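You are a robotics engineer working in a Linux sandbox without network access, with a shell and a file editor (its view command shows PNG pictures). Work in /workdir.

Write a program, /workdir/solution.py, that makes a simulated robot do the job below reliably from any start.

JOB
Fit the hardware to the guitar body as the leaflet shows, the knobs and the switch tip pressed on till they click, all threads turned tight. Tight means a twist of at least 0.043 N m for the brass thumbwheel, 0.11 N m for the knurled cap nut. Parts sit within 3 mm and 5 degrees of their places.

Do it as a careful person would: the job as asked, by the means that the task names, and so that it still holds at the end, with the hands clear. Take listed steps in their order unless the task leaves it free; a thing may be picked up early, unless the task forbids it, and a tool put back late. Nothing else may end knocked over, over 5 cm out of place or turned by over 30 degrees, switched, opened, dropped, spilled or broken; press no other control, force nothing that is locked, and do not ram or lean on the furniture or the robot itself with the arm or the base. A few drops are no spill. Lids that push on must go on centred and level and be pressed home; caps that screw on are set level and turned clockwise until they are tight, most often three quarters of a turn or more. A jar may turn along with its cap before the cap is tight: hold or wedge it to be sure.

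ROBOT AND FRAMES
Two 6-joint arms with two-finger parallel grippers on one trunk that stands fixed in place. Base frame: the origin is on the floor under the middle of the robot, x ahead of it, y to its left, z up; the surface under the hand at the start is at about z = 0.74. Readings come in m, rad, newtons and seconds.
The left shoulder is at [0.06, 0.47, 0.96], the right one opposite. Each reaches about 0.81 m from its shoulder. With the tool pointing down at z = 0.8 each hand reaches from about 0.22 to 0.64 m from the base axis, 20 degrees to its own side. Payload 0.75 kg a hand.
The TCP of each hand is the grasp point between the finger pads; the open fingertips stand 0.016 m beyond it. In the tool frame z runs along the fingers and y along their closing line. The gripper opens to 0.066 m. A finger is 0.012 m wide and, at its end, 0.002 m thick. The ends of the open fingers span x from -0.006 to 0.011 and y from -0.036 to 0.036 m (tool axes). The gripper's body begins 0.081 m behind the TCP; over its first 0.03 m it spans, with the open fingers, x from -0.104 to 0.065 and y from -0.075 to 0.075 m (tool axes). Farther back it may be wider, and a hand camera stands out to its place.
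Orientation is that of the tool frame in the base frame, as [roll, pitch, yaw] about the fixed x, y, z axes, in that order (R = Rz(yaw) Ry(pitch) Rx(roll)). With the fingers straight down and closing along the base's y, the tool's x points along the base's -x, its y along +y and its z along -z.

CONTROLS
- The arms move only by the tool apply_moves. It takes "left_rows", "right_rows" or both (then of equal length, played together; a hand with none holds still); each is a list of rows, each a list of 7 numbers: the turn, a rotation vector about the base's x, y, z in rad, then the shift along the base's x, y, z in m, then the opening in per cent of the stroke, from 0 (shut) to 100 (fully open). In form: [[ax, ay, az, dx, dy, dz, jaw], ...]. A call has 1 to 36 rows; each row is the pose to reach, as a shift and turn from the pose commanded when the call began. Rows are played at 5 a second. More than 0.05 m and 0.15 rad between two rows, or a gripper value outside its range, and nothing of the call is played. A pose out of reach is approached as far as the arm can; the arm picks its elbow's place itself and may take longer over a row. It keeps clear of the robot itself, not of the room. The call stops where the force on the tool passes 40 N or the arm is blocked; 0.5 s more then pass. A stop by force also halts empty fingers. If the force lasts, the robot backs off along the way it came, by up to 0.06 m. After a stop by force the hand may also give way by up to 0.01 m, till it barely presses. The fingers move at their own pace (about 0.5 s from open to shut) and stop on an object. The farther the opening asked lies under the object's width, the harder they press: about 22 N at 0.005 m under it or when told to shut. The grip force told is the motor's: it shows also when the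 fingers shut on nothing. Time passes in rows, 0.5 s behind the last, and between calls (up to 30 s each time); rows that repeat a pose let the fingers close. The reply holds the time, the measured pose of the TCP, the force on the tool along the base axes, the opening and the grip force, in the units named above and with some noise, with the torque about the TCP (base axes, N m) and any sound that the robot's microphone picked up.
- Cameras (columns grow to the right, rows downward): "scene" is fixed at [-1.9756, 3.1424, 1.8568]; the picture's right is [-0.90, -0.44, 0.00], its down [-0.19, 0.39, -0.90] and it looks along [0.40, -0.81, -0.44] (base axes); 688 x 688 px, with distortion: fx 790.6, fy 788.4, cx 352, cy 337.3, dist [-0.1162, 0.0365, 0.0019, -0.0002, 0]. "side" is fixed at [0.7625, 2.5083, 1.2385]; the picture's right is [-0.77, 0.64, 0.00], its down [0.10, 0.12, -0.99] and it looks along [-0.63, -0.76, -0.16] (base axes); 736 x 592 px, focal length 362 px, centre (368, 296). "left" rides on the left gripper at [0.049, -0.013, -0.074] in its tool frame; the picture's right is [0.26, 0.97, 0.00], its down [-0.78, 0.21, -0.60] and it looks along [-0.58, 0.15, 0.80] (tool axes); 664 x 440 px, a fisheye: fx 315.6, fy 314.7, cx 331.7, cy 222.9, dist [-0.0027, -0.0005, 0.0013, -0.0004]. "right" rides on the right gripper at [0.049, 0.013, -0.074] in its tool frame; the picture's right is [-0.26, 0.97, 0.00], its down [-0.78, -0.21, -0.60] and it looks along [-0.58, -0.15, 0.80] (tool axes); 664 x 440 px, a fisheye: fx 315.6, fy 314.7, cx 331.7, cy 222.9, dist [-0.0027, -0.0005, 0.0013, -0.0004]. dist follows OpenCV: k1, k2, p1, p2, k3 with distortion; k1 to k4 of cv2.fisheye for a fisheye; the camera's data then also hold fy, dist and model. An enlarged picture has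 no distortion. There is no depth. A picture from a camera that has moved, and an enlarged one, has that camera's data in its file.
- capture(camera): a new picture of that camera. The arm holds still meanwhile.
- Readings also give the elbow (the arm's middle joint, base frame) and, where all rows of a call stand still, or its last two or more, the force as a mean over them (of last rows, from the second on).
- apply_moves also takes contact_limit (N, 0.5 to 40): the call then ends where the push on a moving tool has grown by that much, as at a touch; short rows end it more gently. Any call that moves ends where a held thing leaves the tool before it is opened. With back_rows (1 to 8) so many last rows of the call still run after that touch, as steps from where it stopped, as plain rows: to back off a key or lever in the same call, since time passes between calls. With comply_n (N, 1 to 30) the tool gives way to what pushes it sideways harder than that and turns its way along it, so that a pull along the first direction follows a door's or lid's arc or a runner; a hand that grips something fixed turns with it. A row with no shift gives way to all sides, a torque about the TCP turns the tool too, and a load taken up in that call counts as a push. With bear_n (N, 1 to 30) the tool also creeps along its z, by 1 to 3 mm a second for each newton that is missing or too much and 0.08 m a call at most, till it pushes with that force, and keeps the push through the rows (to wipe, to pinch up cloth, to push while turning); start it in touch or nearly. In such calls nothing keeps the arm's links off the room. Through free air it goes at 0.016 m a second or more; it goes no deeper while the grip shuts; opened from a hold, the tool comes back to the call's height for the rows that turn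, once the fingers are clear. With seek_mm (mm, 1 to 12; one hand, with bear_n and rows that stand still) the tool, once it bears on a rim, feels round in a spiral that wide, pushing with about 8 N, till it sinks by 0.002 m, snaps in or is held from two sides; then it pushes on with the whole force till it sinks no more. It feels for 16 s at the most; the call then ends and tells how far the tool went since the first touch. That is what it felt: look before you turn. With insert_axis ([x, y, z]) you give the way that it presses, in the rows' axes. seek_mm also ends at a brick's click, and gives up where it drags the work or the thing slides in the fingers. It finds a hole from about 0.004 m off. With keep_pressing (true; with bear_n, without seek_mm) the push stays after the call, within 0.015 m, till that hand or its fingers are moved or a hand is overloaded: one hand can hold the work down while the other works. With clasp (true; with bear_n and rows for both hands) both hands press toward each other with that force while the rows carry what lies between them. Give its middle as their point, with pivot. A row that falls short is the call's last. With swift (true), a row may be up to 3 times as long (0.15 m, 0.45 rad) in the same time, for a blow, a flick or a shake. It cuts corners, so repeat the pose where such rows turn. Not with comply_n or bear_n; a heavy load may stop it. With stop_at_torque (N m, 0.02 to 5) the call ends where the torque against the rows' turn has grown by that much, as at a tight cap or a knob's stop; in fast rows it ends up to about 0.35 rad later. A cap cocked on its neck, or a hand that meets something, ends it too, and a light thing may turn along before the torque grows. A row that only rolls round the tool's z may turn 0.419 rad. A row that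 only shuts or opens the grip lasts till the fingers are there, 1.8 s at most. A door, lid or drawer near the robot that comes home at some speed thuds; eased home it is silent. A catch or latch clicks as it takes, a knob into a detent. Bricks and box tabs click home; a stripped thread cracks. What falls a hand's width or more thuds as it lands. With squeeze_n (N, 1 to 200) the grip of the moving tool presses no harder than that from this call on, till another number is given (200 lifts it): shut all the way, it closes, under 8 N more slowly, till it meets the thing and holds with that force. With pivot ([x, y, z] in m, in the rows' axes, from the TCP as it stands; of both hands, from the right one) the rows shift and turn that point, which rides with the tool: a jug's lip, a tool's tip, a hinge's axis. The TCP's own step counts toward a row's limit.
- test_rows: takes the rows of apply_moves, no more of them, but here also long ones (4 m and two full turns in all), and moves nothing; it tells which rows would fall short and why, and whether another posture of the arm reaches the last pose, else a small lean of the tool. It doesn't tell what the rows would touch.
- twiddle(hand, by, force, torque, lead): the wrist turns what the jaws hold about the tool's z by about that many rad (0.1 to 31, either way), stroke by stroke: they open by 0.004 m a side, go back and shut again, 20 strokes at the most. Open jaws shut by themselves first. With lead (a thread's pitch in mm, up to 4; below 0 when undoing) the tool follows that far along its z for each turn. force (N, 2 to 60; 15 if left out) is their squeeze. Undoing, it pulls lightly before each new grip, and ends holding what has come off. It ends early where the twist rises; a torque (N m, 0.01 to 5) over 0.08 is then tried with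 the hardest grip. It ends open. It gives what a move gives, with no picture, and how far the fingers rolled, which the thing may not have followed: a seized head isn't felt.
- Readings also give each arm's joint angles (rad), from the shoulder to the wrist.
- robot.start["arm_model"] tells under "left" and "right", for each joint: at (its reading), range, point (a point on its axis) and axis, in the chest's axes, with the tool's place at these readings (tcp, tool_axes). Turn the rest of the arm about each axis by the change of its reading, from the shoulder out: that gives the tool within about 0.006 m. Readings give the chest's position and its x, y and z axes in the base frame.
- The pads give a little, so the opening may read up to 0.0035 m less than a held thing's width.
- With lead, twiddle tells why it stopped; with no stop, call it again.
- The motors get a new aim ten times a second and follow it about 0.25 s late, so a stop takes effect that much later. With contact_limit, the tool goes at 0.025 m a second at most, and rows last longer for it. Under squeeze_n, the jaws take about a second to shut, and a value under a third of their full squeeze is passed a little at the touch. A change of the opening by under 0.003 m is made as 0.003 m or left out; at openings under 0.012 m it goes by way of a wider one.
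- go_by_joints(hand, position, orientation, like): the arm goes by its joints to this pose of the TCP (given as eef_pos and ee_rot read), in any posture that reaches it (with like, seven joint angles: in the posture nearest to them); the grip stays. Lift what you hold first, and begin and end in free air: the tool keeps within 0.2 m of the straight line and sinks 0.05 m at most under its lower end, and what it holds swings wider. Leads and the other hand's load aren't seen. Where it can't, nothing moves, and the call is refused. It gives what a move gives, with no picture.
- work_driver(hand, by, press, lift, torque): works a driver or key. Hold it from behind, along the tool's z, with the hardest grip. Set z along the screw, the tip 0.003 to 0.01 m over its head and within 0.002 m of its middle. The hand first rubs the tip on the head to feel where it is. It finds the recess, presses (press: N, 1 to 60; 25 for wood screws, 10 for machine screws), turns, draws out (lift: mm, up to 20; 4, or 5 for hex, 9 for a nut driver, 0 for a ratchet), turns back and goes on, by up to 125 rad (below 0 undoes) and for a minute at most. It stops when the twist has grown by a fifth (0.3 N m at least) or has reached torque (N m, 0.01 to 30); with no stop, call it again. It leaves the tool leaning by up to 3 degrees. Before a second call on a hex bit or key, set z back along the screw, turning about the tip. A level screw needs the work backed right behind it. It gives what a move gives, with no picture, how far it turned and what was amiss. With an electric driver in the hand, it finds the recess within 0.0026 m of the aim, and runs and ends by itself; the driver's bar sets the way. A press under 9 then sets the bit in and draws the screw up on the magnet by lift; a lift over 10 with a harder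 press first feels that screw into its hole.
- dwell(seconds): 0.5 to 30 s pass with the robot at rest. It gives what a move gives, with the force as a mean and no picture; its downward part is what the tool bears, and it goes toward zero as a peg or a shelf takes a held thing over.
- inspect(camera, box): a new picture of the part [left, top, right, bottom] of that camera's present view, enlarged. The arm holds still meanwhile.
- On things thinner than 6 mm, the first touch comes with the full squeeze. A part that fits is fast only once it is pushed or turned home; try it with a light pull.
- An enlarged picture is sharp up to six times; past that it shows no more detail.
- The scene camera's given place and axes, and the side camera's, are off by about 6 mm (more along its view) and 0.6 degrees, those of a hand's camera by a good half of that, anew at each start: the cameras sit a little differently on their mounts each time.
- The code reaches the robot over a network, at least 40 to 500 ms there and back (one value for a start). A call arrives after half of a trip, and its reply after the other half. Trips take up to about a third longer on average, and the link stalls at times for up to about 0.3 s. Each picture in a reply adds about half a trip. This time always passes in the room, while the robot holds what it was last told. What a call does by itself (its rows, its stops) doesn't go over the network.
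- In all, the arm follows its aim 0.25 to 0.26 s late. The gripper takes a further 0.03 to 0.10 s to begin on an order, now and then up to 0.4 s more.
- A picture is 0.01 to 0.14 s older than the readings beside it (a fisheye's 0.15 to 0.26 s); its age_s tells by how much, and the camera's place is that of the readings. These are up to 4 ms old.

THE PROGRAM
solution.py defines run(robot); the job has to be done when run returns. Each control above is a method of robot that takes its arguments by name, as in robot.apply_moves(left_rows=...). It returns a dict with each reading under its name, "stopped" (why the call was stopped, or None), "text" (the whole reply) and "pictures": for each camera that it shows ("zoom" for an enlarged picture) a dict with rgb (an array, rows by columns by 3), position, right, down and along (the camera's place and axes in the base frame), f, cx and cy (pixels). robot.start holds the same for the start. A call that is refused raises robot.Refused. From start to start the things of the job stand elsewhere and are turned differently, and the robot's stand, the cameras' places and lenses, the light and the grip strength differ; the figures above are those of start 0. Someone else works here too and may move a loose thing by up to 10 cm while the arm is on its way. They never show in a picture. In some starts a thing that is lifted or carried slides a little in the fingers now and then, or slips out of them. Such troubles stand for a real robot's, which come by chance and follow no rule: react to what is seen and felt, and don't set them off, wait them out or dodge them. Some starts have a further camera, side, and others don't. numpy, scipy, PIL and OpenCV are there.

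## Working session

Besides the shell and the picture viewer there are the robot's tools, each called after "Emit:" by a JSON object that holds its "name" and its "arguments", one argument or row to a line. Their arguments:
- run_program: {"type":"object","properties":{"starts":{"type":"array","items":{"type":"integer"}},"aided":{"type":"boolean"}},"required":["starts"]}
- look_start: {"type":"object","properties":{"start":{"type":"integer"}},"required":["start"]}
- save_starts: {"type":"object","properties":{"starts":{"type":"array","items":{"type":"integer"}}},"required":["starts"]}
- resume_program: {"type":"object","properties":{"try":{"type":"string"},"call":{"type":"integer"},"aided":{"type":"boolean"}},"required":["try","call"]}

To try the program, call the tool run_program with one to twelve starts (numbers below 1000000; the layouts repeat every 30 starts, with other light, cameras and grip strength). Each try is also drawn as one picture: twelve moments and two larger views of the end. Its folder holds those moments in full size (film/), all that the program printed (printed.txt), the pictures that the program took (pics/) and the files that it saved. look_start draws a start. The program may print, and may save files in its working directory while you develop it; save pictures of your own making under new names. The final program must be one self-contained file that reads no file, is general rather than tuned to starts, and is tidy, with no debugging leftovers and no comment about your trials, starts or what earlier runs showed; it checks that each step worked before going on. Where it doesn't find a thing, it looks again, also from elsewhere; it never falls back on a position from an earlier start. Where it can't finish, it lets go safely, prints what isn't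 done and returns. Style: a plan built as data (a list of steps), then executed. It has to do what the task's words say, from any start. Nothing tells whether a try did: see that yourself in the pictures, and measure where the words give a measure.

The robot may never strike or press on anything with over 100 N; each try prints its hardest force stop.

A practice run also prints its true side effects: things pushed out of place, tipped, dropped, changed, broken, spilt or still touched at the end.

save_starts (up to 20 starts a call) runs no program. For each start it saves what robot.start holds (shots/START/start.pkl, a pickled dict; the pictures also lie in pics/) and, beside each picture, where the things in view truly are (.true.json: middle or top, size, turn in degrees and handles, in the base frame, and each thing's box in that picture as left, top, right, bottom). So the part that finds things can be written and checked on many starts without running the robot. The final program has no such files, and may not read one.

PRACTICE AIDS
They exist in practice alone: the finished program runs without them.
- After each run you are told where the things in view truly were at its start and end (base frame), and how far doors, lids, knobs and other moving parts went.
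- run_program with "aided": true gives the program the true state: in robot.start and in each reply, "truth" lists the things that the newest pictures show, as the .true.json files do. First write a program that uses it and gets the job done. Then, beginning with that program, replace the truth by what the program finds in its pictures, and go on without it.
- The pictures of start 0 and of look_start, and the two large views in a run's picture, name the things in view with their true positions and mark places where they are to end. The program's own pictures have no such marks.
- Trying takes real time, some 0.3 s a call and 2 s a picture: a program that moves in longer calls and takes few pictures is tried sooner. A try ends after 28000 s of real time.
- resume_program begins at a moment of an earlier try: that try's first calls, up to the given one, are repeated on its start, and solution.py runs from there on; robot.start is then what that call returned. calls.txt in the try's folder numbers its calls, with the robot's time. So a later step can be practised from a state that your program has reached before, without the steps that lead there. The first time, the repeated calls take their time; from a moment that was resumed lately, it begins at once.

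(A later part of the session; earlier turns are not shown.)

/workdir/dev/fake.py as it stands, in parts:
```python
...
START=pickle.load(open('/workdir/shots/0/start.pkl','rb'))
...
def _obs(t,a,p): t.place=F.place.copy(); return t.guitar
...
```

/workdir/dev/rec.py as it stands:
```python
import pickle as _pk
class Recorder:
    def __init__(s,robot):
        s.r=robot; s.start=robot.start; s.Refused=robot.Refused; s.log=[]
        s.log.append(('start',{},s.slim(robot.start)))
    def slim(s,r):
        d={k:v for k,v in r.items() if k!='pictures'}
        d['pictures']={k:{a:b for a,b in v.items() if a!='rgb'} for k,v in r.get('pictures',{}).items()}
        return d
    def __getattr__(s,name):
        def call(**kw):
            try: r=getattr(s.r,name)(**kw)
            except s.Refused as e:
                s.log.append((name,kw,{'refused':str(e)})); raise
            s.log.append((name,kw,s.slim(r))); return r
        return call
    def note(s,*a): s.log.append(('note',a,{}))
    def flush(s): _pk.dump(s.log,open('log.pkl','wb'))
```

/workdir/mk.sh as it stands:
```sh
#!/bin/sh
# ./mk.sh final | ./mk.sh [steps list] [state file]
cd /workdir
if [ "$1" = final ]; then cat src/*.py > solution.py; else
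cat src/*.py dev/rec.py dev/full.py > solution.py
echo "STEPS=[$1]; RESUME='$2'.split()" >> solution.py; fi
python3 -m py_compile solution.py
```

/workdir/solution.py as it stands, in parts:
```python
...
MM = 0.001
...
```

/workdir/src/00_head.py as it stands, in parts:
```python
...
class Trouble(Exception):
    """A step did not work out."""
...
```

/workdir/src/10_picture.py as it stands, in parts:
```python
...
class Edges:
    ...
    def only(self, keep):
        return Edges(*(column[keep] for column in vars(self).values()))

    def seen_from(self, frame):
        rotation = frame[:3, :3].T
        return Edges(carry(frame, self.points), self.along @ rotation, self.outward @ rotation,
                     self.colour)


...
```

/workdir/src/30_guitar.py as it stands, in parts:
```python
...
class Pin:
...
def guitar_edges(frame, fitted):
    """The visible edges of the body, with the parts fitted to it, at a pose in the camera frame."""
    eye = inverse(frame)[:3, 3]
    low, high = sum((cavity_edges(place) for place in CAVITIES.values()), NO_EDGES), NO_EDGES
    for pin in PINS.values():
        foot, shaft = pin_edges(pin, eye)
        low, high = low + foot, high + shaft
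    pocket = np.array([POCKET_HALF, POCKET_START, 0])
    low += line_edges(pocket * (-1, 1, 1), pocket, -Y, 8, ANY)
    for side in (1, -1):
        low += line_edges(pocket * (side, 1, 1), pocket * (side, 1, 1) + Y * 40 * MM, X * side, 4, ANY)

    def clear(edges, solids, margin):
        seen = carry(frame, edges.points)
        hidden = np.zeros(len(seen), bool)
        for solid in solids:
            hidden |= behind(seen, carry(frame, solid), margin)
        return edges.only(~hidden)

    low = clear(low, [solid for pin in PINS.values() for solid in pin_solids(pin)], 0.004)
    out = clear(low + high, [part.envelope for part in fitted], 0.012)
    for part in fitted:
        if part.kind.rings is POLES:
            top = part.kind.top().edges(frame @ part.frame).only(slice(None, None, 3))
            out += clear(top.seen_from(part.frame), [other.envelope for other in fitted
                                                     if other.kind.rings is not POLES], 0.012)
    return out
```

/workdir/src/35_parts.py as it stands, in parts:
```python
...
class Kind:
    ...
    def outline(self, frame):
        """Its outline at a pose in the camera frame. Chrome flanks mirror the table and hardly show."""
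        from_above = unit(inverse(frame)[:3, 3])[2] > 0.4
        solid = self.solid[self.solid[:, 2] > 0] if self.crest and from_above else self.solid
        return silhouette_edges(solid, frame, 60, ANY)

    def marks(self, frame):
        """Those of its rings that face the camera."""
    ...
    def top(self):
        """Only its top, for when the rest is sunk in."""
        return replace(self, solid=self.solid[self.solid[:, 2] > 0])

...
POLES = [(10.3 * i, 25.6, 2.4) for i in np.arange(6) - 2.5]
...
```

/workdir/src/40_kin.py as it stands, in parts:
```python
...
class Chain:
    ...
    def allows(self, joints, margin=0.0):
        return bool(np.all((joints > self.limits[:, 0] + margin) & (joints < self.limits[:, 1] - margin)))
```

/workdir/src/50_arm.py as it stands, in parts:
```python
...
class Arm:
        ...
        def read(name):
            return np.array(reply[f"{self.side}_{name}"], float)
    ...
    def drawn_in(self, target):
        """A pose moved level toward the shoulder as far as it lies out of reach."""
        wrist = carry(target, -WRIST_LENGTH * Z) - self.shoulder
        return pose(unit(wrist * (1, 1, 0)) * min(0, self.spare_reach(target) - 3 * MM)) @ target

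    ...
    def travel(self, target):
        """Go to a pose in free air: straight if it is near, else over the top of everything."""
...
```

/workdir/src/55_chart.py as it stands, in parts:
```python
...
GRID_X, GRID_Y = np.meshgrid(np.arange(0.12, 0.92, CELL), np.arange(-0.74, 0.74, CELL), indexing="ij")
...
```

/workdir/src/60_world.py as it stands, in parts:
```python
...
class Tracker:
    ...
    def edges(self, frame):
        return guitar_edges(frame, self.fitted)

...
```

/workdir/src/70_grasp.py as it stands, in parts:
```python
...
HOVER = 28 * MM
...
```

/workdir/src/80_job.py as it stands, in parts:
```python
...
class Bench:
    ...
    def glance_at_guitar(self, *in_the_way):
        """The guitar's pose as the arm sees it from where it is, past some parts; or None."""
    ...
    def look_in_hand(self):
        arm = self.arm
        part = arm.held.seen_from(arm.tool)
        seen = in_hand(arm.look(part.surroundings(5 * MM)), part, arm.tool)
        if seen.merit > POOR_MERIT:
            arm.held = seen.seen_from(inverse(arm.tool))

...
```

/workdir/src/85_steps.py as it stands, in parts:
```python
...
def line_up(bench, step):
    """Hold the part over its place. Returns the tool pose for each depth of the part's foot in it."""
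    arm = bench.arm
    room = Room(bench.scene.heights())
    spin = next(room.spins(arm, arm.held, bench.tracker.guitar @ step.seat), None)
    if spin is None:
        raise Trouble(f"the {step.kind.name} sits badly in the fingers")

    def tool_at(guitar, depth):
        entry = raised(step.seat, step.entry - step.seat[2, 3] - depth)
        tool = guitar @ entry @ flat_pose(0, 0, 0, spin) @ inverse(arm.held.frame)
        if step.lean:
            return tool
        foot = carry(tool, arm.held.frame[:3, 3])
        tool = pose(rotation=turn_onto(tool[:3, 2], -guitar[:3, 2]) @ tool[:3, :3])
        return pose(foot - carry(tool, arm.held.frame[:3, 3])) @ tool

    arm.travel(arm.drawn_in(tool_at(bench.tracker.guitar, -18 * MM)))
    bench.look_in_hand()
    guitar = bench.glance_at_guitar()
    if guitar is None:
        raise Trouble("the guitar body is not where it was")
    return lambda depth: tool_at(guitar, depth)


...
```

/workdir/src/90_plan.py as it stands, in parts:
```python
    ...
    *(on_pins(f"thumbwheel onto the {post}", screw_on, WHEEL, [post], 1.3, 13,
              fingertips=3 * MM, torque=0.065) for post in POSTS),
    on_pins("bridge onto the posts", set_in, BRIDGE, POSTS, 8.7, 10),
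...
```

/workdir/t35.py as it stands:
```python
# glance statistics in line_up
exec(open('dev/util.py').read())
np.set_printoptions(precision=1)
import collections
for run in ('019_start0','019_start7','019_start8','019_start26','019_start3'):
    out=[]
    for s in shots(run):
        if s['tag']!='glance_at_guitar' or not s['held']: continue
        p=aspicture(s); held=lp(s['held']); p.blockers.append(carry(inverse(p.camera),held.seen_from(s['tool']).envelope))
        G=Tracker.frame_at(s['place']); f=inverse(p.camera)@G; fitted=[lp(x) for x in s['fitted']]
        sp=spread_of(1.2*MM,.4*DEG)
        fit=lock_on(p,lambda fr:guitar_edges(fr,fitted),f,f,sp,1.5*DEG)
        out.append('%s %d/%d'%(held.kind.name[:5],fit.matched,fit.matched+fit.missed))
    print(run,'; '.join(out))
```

View /tmp/a.png

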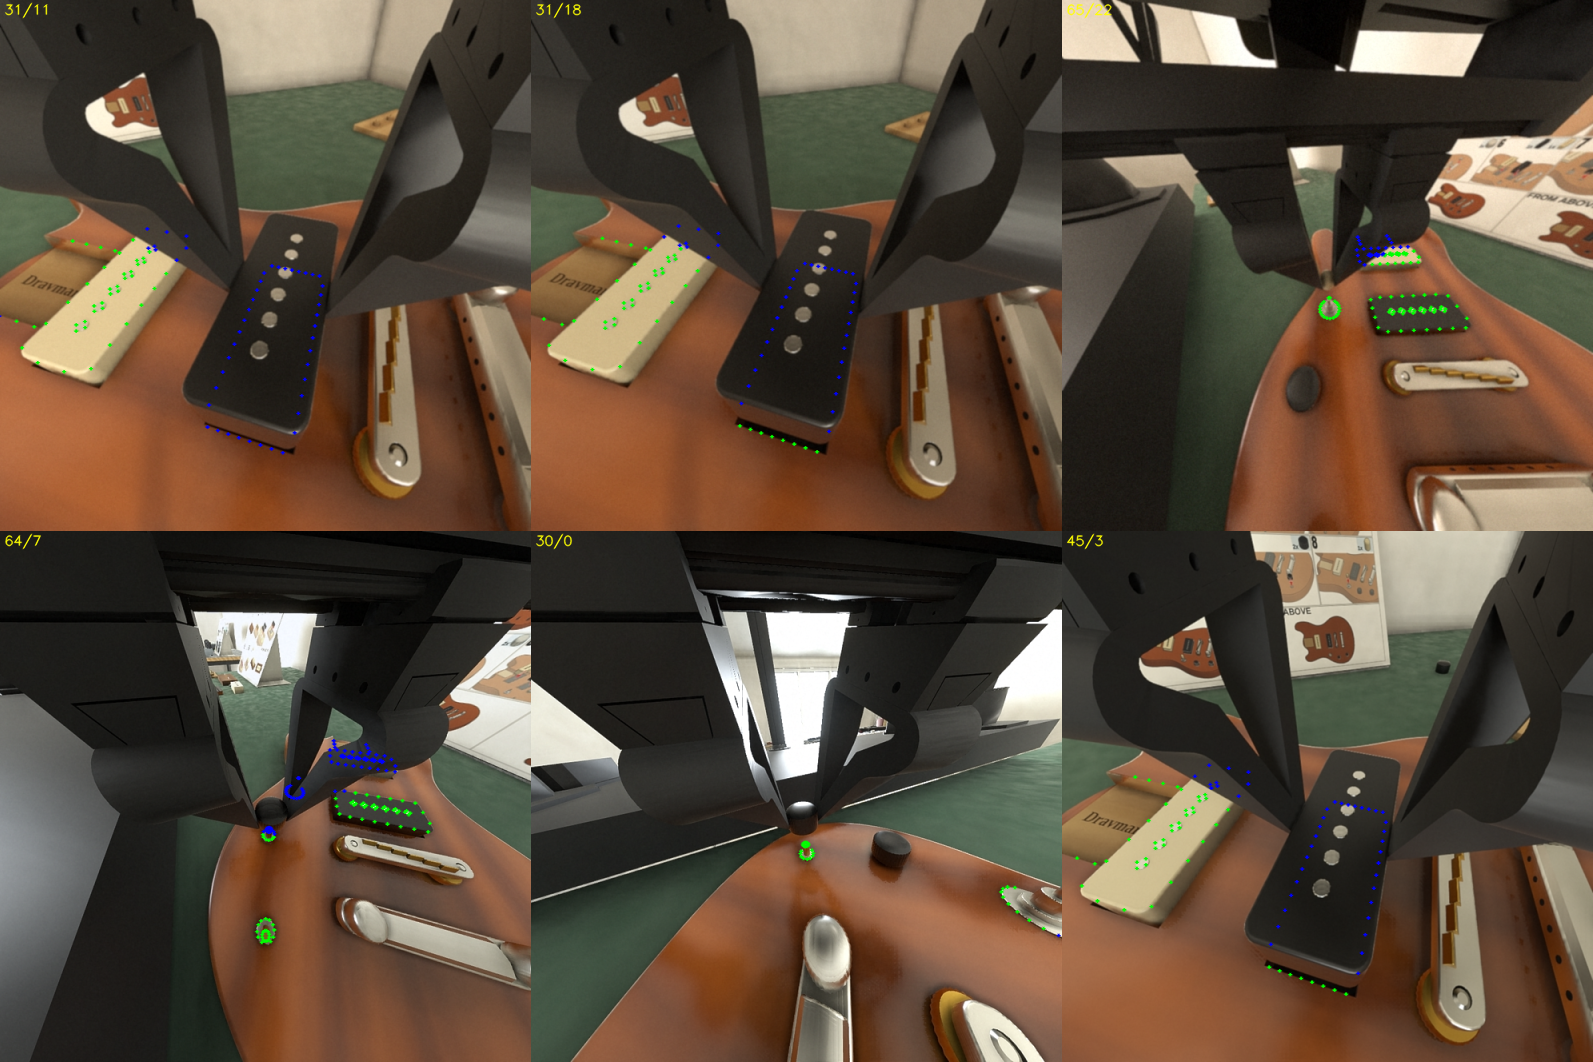

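```bash
cd /workdir; python3 - <<'EOF'
def sub(p,a,b):
    s=open(p).read(); assert s.count(a)==1,(p,a,s.count(a)); open(p,'w').write(s.replace(a,b))
sub('src/30_guitar.py','''            top = part.kind.top().edges(frame @ part.frame).only(slice(None, None, 3))
            out += clear(top.seen_from(part.frame), [other.envelope for other in fitted
                                                     if other.kind.rings is not POLES], 0.012)
''','''            top = part.kind.top().outline(frame @ part.frame).only(slice(None, None, 2))
            if "black" in part.kind.colours:
                top += part.kind.marks(frame @ part.frame).only(slice(None, None, 3))
            out += clear(top.seen_from(part.frame),
                         [other.envelope for other in fitted if other.kind.rings is not POLES], 0.012)
''')
sub('src/85_steps.py','''    arm.travel(arm.drawn_in(tool_at(bench.tracker.guitar, -18 * MM)))
    bench.look_in_hand()
    guitar = bench.glance_at_guitar()
    if guitar is None:
        raise Trouble("the guitar body is not where it was")
    return lambda depth: tool_at(guitar, depth)
''','''    for height in (18 * MM, 70 * MM):
        arm.travel(arm.drawn_in(tool_at(bench.tracker.guitar, -height)))
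        bench.look_in_hand()
        guitar = bench.glance_at_guitar()
        if guitar is not None:
            arm.travel(arm.drawn_in(tool_at(guitar, -18 * MM))) if height > HOVER else None
            return lambda depth: tool_at(guitar, depth)
    raise Trouble("the guitar body is not where it was")
''')
sub('src/85_steps.py','''            arm.travel(arm.drawn_in(tool_at(guitar, -18 * MM))) if height > HOVER else None
''','')
sub('src/90_plan.py','torque=0.065','torque=0.07')
EOF
OMP_NUM_THREADS=1 python3 t35.py; cat dev/fake.py
```

```text
019_start0 thumb 140/145; thumb 126/132; bridg 139/142; tailp 145/146; cap n 90/90; cap n 56/59; cream 57/57; black 33/36; knob 77/78
019_start7 thumb 123/135; thumb 93/111; bridg 116/127; tailp 122/127; cap n 52/53; cap n 66/71; cream 45/46; black 25/29; black 24/28; black 30/35; black 34/37
019_start8 thumb 143/151; thumb 136/146; bridg 105/113; tailp 110/112; cap n 91/93; cap n 60/60; cream 42/42; cream 44/44; black 32/35; knob 88/93; knob 39/41; switc 78/88
019_start26 thumb 145/151; thumb 99/103; bridg 128/134; tailp 136/136; cap n 74/74; cap n 50/50; cream 50/50; black 33/36; knob 73/80; knob 30/30; switc 77/85
019_start3 thumb 135/147; thumb 93/112; bridg 133/141; bridg 129/138; bridg 128/137; tailp 112/114; cap n 104/109; cap n 56/57; cream 45/45; black 24/28; knob 76/82
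"""planner smoke test: perfect kinematics and perception"""
exec(open('/workdir/dev/util.py').read())
import types, traceback
LAY=pickle.load(open('/workdir/layouts.pkl','rb'))
START=pickle.load(open('/workdir/shots/0/start.pkl','rb'))
KN={'brass thumbwheel':WHEEL,'knurled cap nut':NUT,'control knob':KNOB,'switch tip':TIP,'bridge':BRIDGE,'stop tailpiece':TAILPIECE,'cream pickup':CREAM_PICKUP,'black pickup':BLACK_PICKUP}
def layout(n,rng):
    parts=[];G=(.568,-.014);board=None
    for t in LAY[n]:
        c=np.array(t['centre'])
        if t['name']=='guitar body': G=c[:2]
        if t['name']=='peg board': board=flat_pose(c[0],c[1],.74,np.radians(t['yaw']+90))
        k=KN.get(t['name'])
        if k:
            R=turn(Z*np.radians(t['yaw']+90))
            if t['tilt']: R=turn(Z*rng.uniform(0,6.28))@turn(Y*np.radians(90 if t['tilt']>80 else t['tilt']))
            parts.append(Part(k,k.resting(c,R,t['foot_top_z'][0])))
    for k,cnt in((WHEEL,2),(NUT,2),(KNOB,2),(TIP,1)):
        while sum(p.kind is k for p in parts)<cnt: parts.append(Part(k,flat_pose(rng.uniform(.35,.68),rng.uniform(-.58,-.54),.74)))
    return parts,np.array([G[0],G[1]-.018,0]),board
class Fake:
    class Refused(Exception): pass
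    def __init__(s,parts,place,board):
        s.start=START; s.parts,s.place,s.board=parts,place,board; s.t=0; s.n=0; s.events=[]
        s.arm={h:Arm(s,h) for h in('left','right')}; s.held={h:None for h in s.arm}; s.cmd={h:a.reading for h,a in s.arm.items()}; s.turned={}; s.heard=''; s.pinned=None
    def reply(s,stopped=None):
        r=dict(stopped=stopped,text=s.heard,clock=s.t); s.heard=''; s.n+=1; s.t+=.8
        for h,a in s.arm.items():
            T=a.chain.forward(a.joints)
            r.update({h+'_eef_pos':T[:3,3],h+'_ee_rot':Rotation.from_matrix(T[:3,:3]).as_euler('xyz'),h+'_joint angles':np.insert(a.joints,2,0),h+'_gripper_width':a.width,h+'_ft_force':np.zeros(3),h+'_torque':np.zeros(3)})
        return r
    def setj(s,h,q,check=True):
        a=s.arm[h]; old=a.tool; dq=q[5]-a.joints[5]; a.joints=q; H=s.held[h]
        if isinstance(H,Part):
            H.frame=a.tool@inverse(old)@H.frame; s.turned[id(H)]=s.turned.get(id(H),0)+dq*s.onpin(H)
            if H.kind in(KNOB,TIP) and s.onpin(H) and H.frame[2,3]<.782+(.0034 if H.kind is KNOB else .0136): s.heard='heard: snap'
        elif H=='post':
            g=Tracker.frame_at(s.place); p=carry(g,HANDLE.place)[:2]; d=(a.tool-old)[:2,3]; l=p-g[:2,3]
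            yaw=s.place[2]+(l[0]*d[1]-l[1]*d[0])/SWING_AREA; g=flat_pose(*(p+d),0,yaw)@pose(-HANDLE.place); s.place=np.r_[g[:2,3],yaw]; s.H=None
        if H!='post':
            if s.H is None: s.H=s.scene().heights()
            P=carry(a.tool,BODY_POINTS); pen=(s.H[cells_of(P)]-P[:,2]).max()
            if pen>0: s.events.append('body hits %.0f'%(pen*1000))
            if check:
                P=carry(a.tool,finger_points(a.width))
                if isinstance(H,Part): P=np.vstack([P,H.solid])
                pen=(s.H[cells_of(P)]-P[:,2]).max()
                if pen>-.005: s.events.append('travel hits %.0f'%(pen*1000))
    H=None
    def scene(s):
        tr=Tracker([]); tr.place=s.place; sc=Scene(tr); sc.board=s.board; sc.loose=[p for p in s.parts if p not in s.held.values()]
        sc.foreign=(GRID_Y<s.place[1]-.61)|(GRID_Y>.59)|((GRID_X>.75)&(abs(GRID_Y)<.21)); return sc
    def onpin(s,p):
        return any(norm((carry(Tracker.frame_at(s.place),q.place)-p.middle)[:2])<.004 for q in PINS.values()) and p.frame[2,3]<.782+.0245
    def go_by_joints(s,hand,position,orientation,like):
        a=s.arm[hand]; T=pose(position,Rotation.from_euler('xyz',orientation).as_matrix()); q,m=a.chain.solve(T,np.array(like)[MOVING_JOINTS]); assert m<1e-3
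        q0=a.joints
        for u in np.linspace(0,1,12)[1:]: s.setj(hand,q0+u*(q-q0))
        s.cmd[hand]=T; s.t+=1.5; return s.reply()
    def apply_moves(s,left_rows=None,right_rows=None,stop_at_torque=None):
        h='left' if left_rows else 'right'; rows=np.array(left_rows or right_rows); a=s.arm[h]; c0=s.cmd[h]; assert 0<len(rows)<=36
        for r in rows:
            T=nudged(c0,np.r_[r[3:6],r[:3]]); d=difference(T,s.cmd[h]); assert norm(d[:3])<=.05 and norm(d[3:])<=.419 and 0<=r[6]<=100.0
            s.cmd[h]=T; H=s.held[h]; s.t+=.2
            q,m=a.chain.solve(T,a.joints)
            if m>.003: s.events.append('row short %.3f'%m)
            if isinstance(H,Part) and H.kind is NUT and s.turned.get(id(H),0)>3 and T[2,3]>a.chain.forward(a.joints)[2,3]+.0005: continue
            s.setj(h,q,False); s.jaw(h,r[6]/100*STROKE)
            if stop_at_torque and isinstance(H,Part) and s.turned[id(H)]>25: s.cmd[h]=a.chain.forward(a.joints); return s.reply('torque')
        return s.reply()
    def jaw(s,h,w):
        a=s.arm[h]; H=s.held[h]; pad=carry(a.tool,(PAD_X,0,.011))
        if H is not None:
            if w>a.width:
                s.held[h]=None; a.width=w; s.H=None
                if isinstance(H,Part):
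                    G=Tracker.frame_at(s.place)
                    for st in PLAN:
                        if st.kind is H.kind and norm((carry(G,st.seat[:3,3])-H.frame[:3,3])[:2])<.004: H.frame=G@st.seat; return
                    up=H.frame[2,2]
                    if H.kind.round: R=np.eye(3) if up>.85 else turn(X*np.pi) if up<-.85 else turn_onto(H.frame[:3,2],H.frame[:3,2]*(1,1,0))@H.frame[:3,:3]
                    else: R=turn(Z*yaw_of(H.frame))
                    drop=H.solid[:,2].min()-.74; H.frame=H.kind.resting(H.middle,R,.74); s.events.append('put %s %.0f,%.0f'%(H.kind.name,*(H.middle[:2]*1000))+(' drop %.0f'%(drop*1000) if abs(drop)>.003 else '')+(' tilt %.0f'%np.degrees(H.tilt) if H.tilt>.1 else ''))
            return
        if w==0:
            for p in s.parts:
                q=carry(inverse(p.frame),pad)
                if (abs(q-p.kind.middle)<np.array([p.kind.half_length,p.kind.half_width,p.kind.height/2])+.003).all():
                    s.held[h]=p; a.width=p.width-.001; s.H=None
                    if not s.onpin(p) and not p.kind.round: p.frame=a.tool@Grasp(0,0).held(p,a.tool).frame
                    return
            if norm((carry(Tracker.frame_at(s.place),HANDLE.place)-pad)[:2])<.006: s.held[h]='post'; a.width=.004; return
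        a.width=w
    def dwell(s,seconds): return s.reply()
F=None
Arm.aim=lambda a,j,d:a.chain.forward(j)
Arm.look=lambda a,p=None:types.SimpleNamespace(blockers=[],camera=a.camera)
cloth_tone=lambda p:0; calibrate_mount=lambda p,m,w:(m,None)
def _obs(t,a,p): t.place=F.place.copy(); return t.guitar
Tracker.observe=_obs
def _sg(b): b.wide_picture(b.view(b.arm,*SEARCH_VIEWS[0])); _obs(b.tracker,0,0)
Bench.search_guitar=_sg
def _upd(sc,pics,complete=False):
    t=F.scene(); sc.board,sc.foreign=t.board,t.foreign; G=Tracker.frame_at(F.place)
    sc.loose=[Part(p.kind,flat_pose(*p.middle[:2],.74,yaw_of(p.frame))) for p in t.loose if not any(norm((carry(G,f.middle)-p.middle))<.004 for f in sc.tracker.fitted)]
Scene.update=_upd
def near(g,r=.015):
    p=min((p for p in F.parts if p.kind.name==g.kind.name),key=lambda p:norm((p.middle-g.middle)[:2]))
    return Part(p.kind,p.frame.copy(),float(norm((p.middle-g.middle)[:2])<r))
readings=lambda pic,g,fl,r:[near(g)]; agreed=lambda pics,pool:pool[0]; slid=lambda pic,p,*a:p; refined=lambda pic,p,*a,**k:near(p); in_hand=lambda pic,p,t:near(p)
_rake=Bench.rake
def rake(b,part,tool):
    p=min(F.parts,key=lambda q:norm(q.middle-part.middle)); c=carry(tool,FINGER_BACK); d=-unit(tool[:3,2]*(1,1,0))*RAKE_WAY*.8/10; F.events.append('rake '+p.kind.name)
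    for _ in range(10):
        l=c-p.middle; a=(l[0]*d[1]-l[1]*d[0])/(l[:2]@l[:2]+p.kind.half_length**2/3); p.frame=pose(c+d,turn(Z*a))@pose(-c)@p.frame; c=c+d
    F.H=None; _rake(b,part,tool)
Bench.rake=rake
def trial(n,edit=None):
    global F, print
    import builtins
    rng=np.random.default_rng(n); parts,place,board=layout(n%30,rng)
    if edit: edit(parts,rng)
    F=Fake(parts,place,board); said=[]; print=lambda *a:said.append(' '.join(a)); t0=time.time()
    try: run(F)
    except Exception: said.append(traceback.format_exc()[-900:])
    print=builtins.print
    if os.environ.get('V'): print('\n'.join(said))
    ev=[e for i,e in enumerate(F.events) if i==0 or e.split()[:2]!=F.events[i-1].split()[:2] or e.startswith('put')]
    print(n,'t%.0f n%d cpu%.0f yaw%.0f'%(F.t,F.n,time.time()-t0,np.degrees(F.place[2])),'; '.join(ev)[:260],'||',[s for s in said if not s.startswith(('done','NOT'))][:2],flush=True)
if __name__=='__main__':
    for n in sys.argv[1:]: trial(int(n))
```

```bash
cd /workdir; python3 - <<'EOF'
def sub(p,a,b):
    s=open(p).read(); assert s.count(a)==1,(p,a,s.count(a)); open(p,'w').write(s.replace(a,b))
F='dev/fake.py'
sub(F,"sc.foreign=(GRID_Y<s.place[1]-.61)|","sc.foreign=(GRID_X<.176)|(GRID_Y<s.y0-.61)|")
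sub(F,"s.start=START; s.parts","s.y0=place[1]; s.start=START; s.parts")
sub(F,"            if m>.003: s.events.append('row short %.3f'%m)\n","            if m>.003: s.events.append('row short %.3f'%m)\n            if not a.chain.allows(q,-.01): s.events.append('limit %s'%q)\n            if abs(q-a.joints)[3]>.7: s.events.append('whirl %.1f'%(q-a.joints)[3])\n")
sub(F,"def _obs(t,a,p):","def _obs(t,a,p,g=None):")
EOF
(OMP_NUM_THREADS=1 python3 dev/fake.py 2 7 8 10 21 24 3 12 20 22 0 1 4 5 6 > /tmp/f1.txt 2>&1 &  OMP_NUM_THREADS=1 python3 dev/fake.py 9 11 13 14 15 16 17 18 19 23 25 26 27 28 29 > /tmp/f2.txt 2>&1; wait); cat /tmp/f1.txt /tmp/f2.txt
```

```text
2 t869 n477 cpu16 yaw-32 put knob 374,-400; put tailpiece 506,474; put cap nut 422,-450 tilt 90; put cap nut 422,-450; put cap nut 422,-450 || []
7 t828 n455 cpu17 yaw-32 put cream pickup 466,448; put black pickup 512,340; put tailpiece 372,352; put switch tip 430,-400 || []
8 t877 n480 cpu17 yaw-32 put knob 386,-408; put bridge 396,354; put tailpiece 390,350; put cap nut 374,-344 tilt 90; put cap nut 374,-344 || []
10 t934 n513 cpu34 yaw-32 put cream pickup 392,408; put cap nut 416,-412 tilt 90; put cap nut 416,-412; put cap nut 416,-412; put switch tip 416,-406 tilt 90; put switch tip 416,-406 || []
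21 t913 n501 cpu35 yaw-44 put knob 394,-400; put knob 398,-332; put black pickup 430,400; put cap nut 396,-466 tilt 90; put cap nut 396,-466; put cap nut 396,-466 || []
24 t833 n454 cpu14 yaw-32 put cap nut 430,-472; put switch tip 430,-470 tilt 90; put switch tip 430,-470 || []
3 t745 n404 cpu16 yaw-32 put knob 430,-444 || []
12 t775 n422 cpu31 yaw-32 put cap nut 458,-432; put knob 414,-414 || []
20 t818 n447 cpu39 yaw-32 put knob 426,-432; put black pickup 430,400; put tailpiece 356,300; put knob 430,-400 || []
22 t787 n431 cpu36 yaw-32 put cap nut 406,-454; put cap nut 406,-454; put knob 404,-456 || []
0 t778 n424 cpu38 yaw-40 put knob 374,-392; put bridge 422,408 || []
1 t741 n404 cpu31 yaw-32 put cap nut 430,-400 || []
4 t802 n439 cpu19 yaw-32 put black pickup 416,348; put cap nut 454,-450; put cap nut 454,-450 || []
5 t790 n433 cpu15 yaw-40 put cap nut 392,-392; put black pickup 444,474; put cap nut 392,-392 || []
6 t719 n390 cpu20 yaw-32  || []
9 t719 n390 cpu11 yaw-32  || []
11 t766 n418 cpu13 yaw-32 put cap nut 428,-402; put switch tip 430,-400 || []
13 t776 n422 cpu13 yaw-32 put cap nut 408,-406; rake bridge || []
14 t784 n430 cpu14 yaw-32 put cap nut 430,-472; put knob 336,-390; put tailpiece 430,400 || []
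15 t763 n417 cpu23 yaw-32 put bridge 444,466; put cap nut 420,-402 || []
16 t799 n437 cpu31 yaw-32 put knob 388,-442; put black pickup 370,434; put cap nut 362,-380 || []
17 t783 n427 cpu16 yaw-32 put cream pickup 430,400; put cap nut 444,-448 || []
18 t748 n406 cpu12 yaw-40 put cream pickup 422,404 || []
19 t750 n408 cpu17 yaw-32 put knob 406,-412 || []
23 t766 n418 cpu21 yaw-32 put cap nut 430,-456; put switch tip 374,-434 || []
25 t790 n433 cpu32 yaw-32 put cap nut 406,-430; put tailpiece 430,400; put cap nut 406,-430 || []
26 t777 n423 cpu32 yaw-32 rake bridge; body hits 3; put cap nut 418,-436 || []
27 t795 n433 cpu35 yaw-32 put cap nut 430,-478; put tailpiece 394,406 || []
28 t772 n419 cpu36 yaw-32 put black pickup 442,354 || []
29 t819 n448 cpu27 yaw-32 put cap nut 378,-368; put knob 430,-488; rake tailpiece; put tailpiece 430,400 || []
```

```bash
cd /workdir; ./mk.sh
```

```text
(no output)
```

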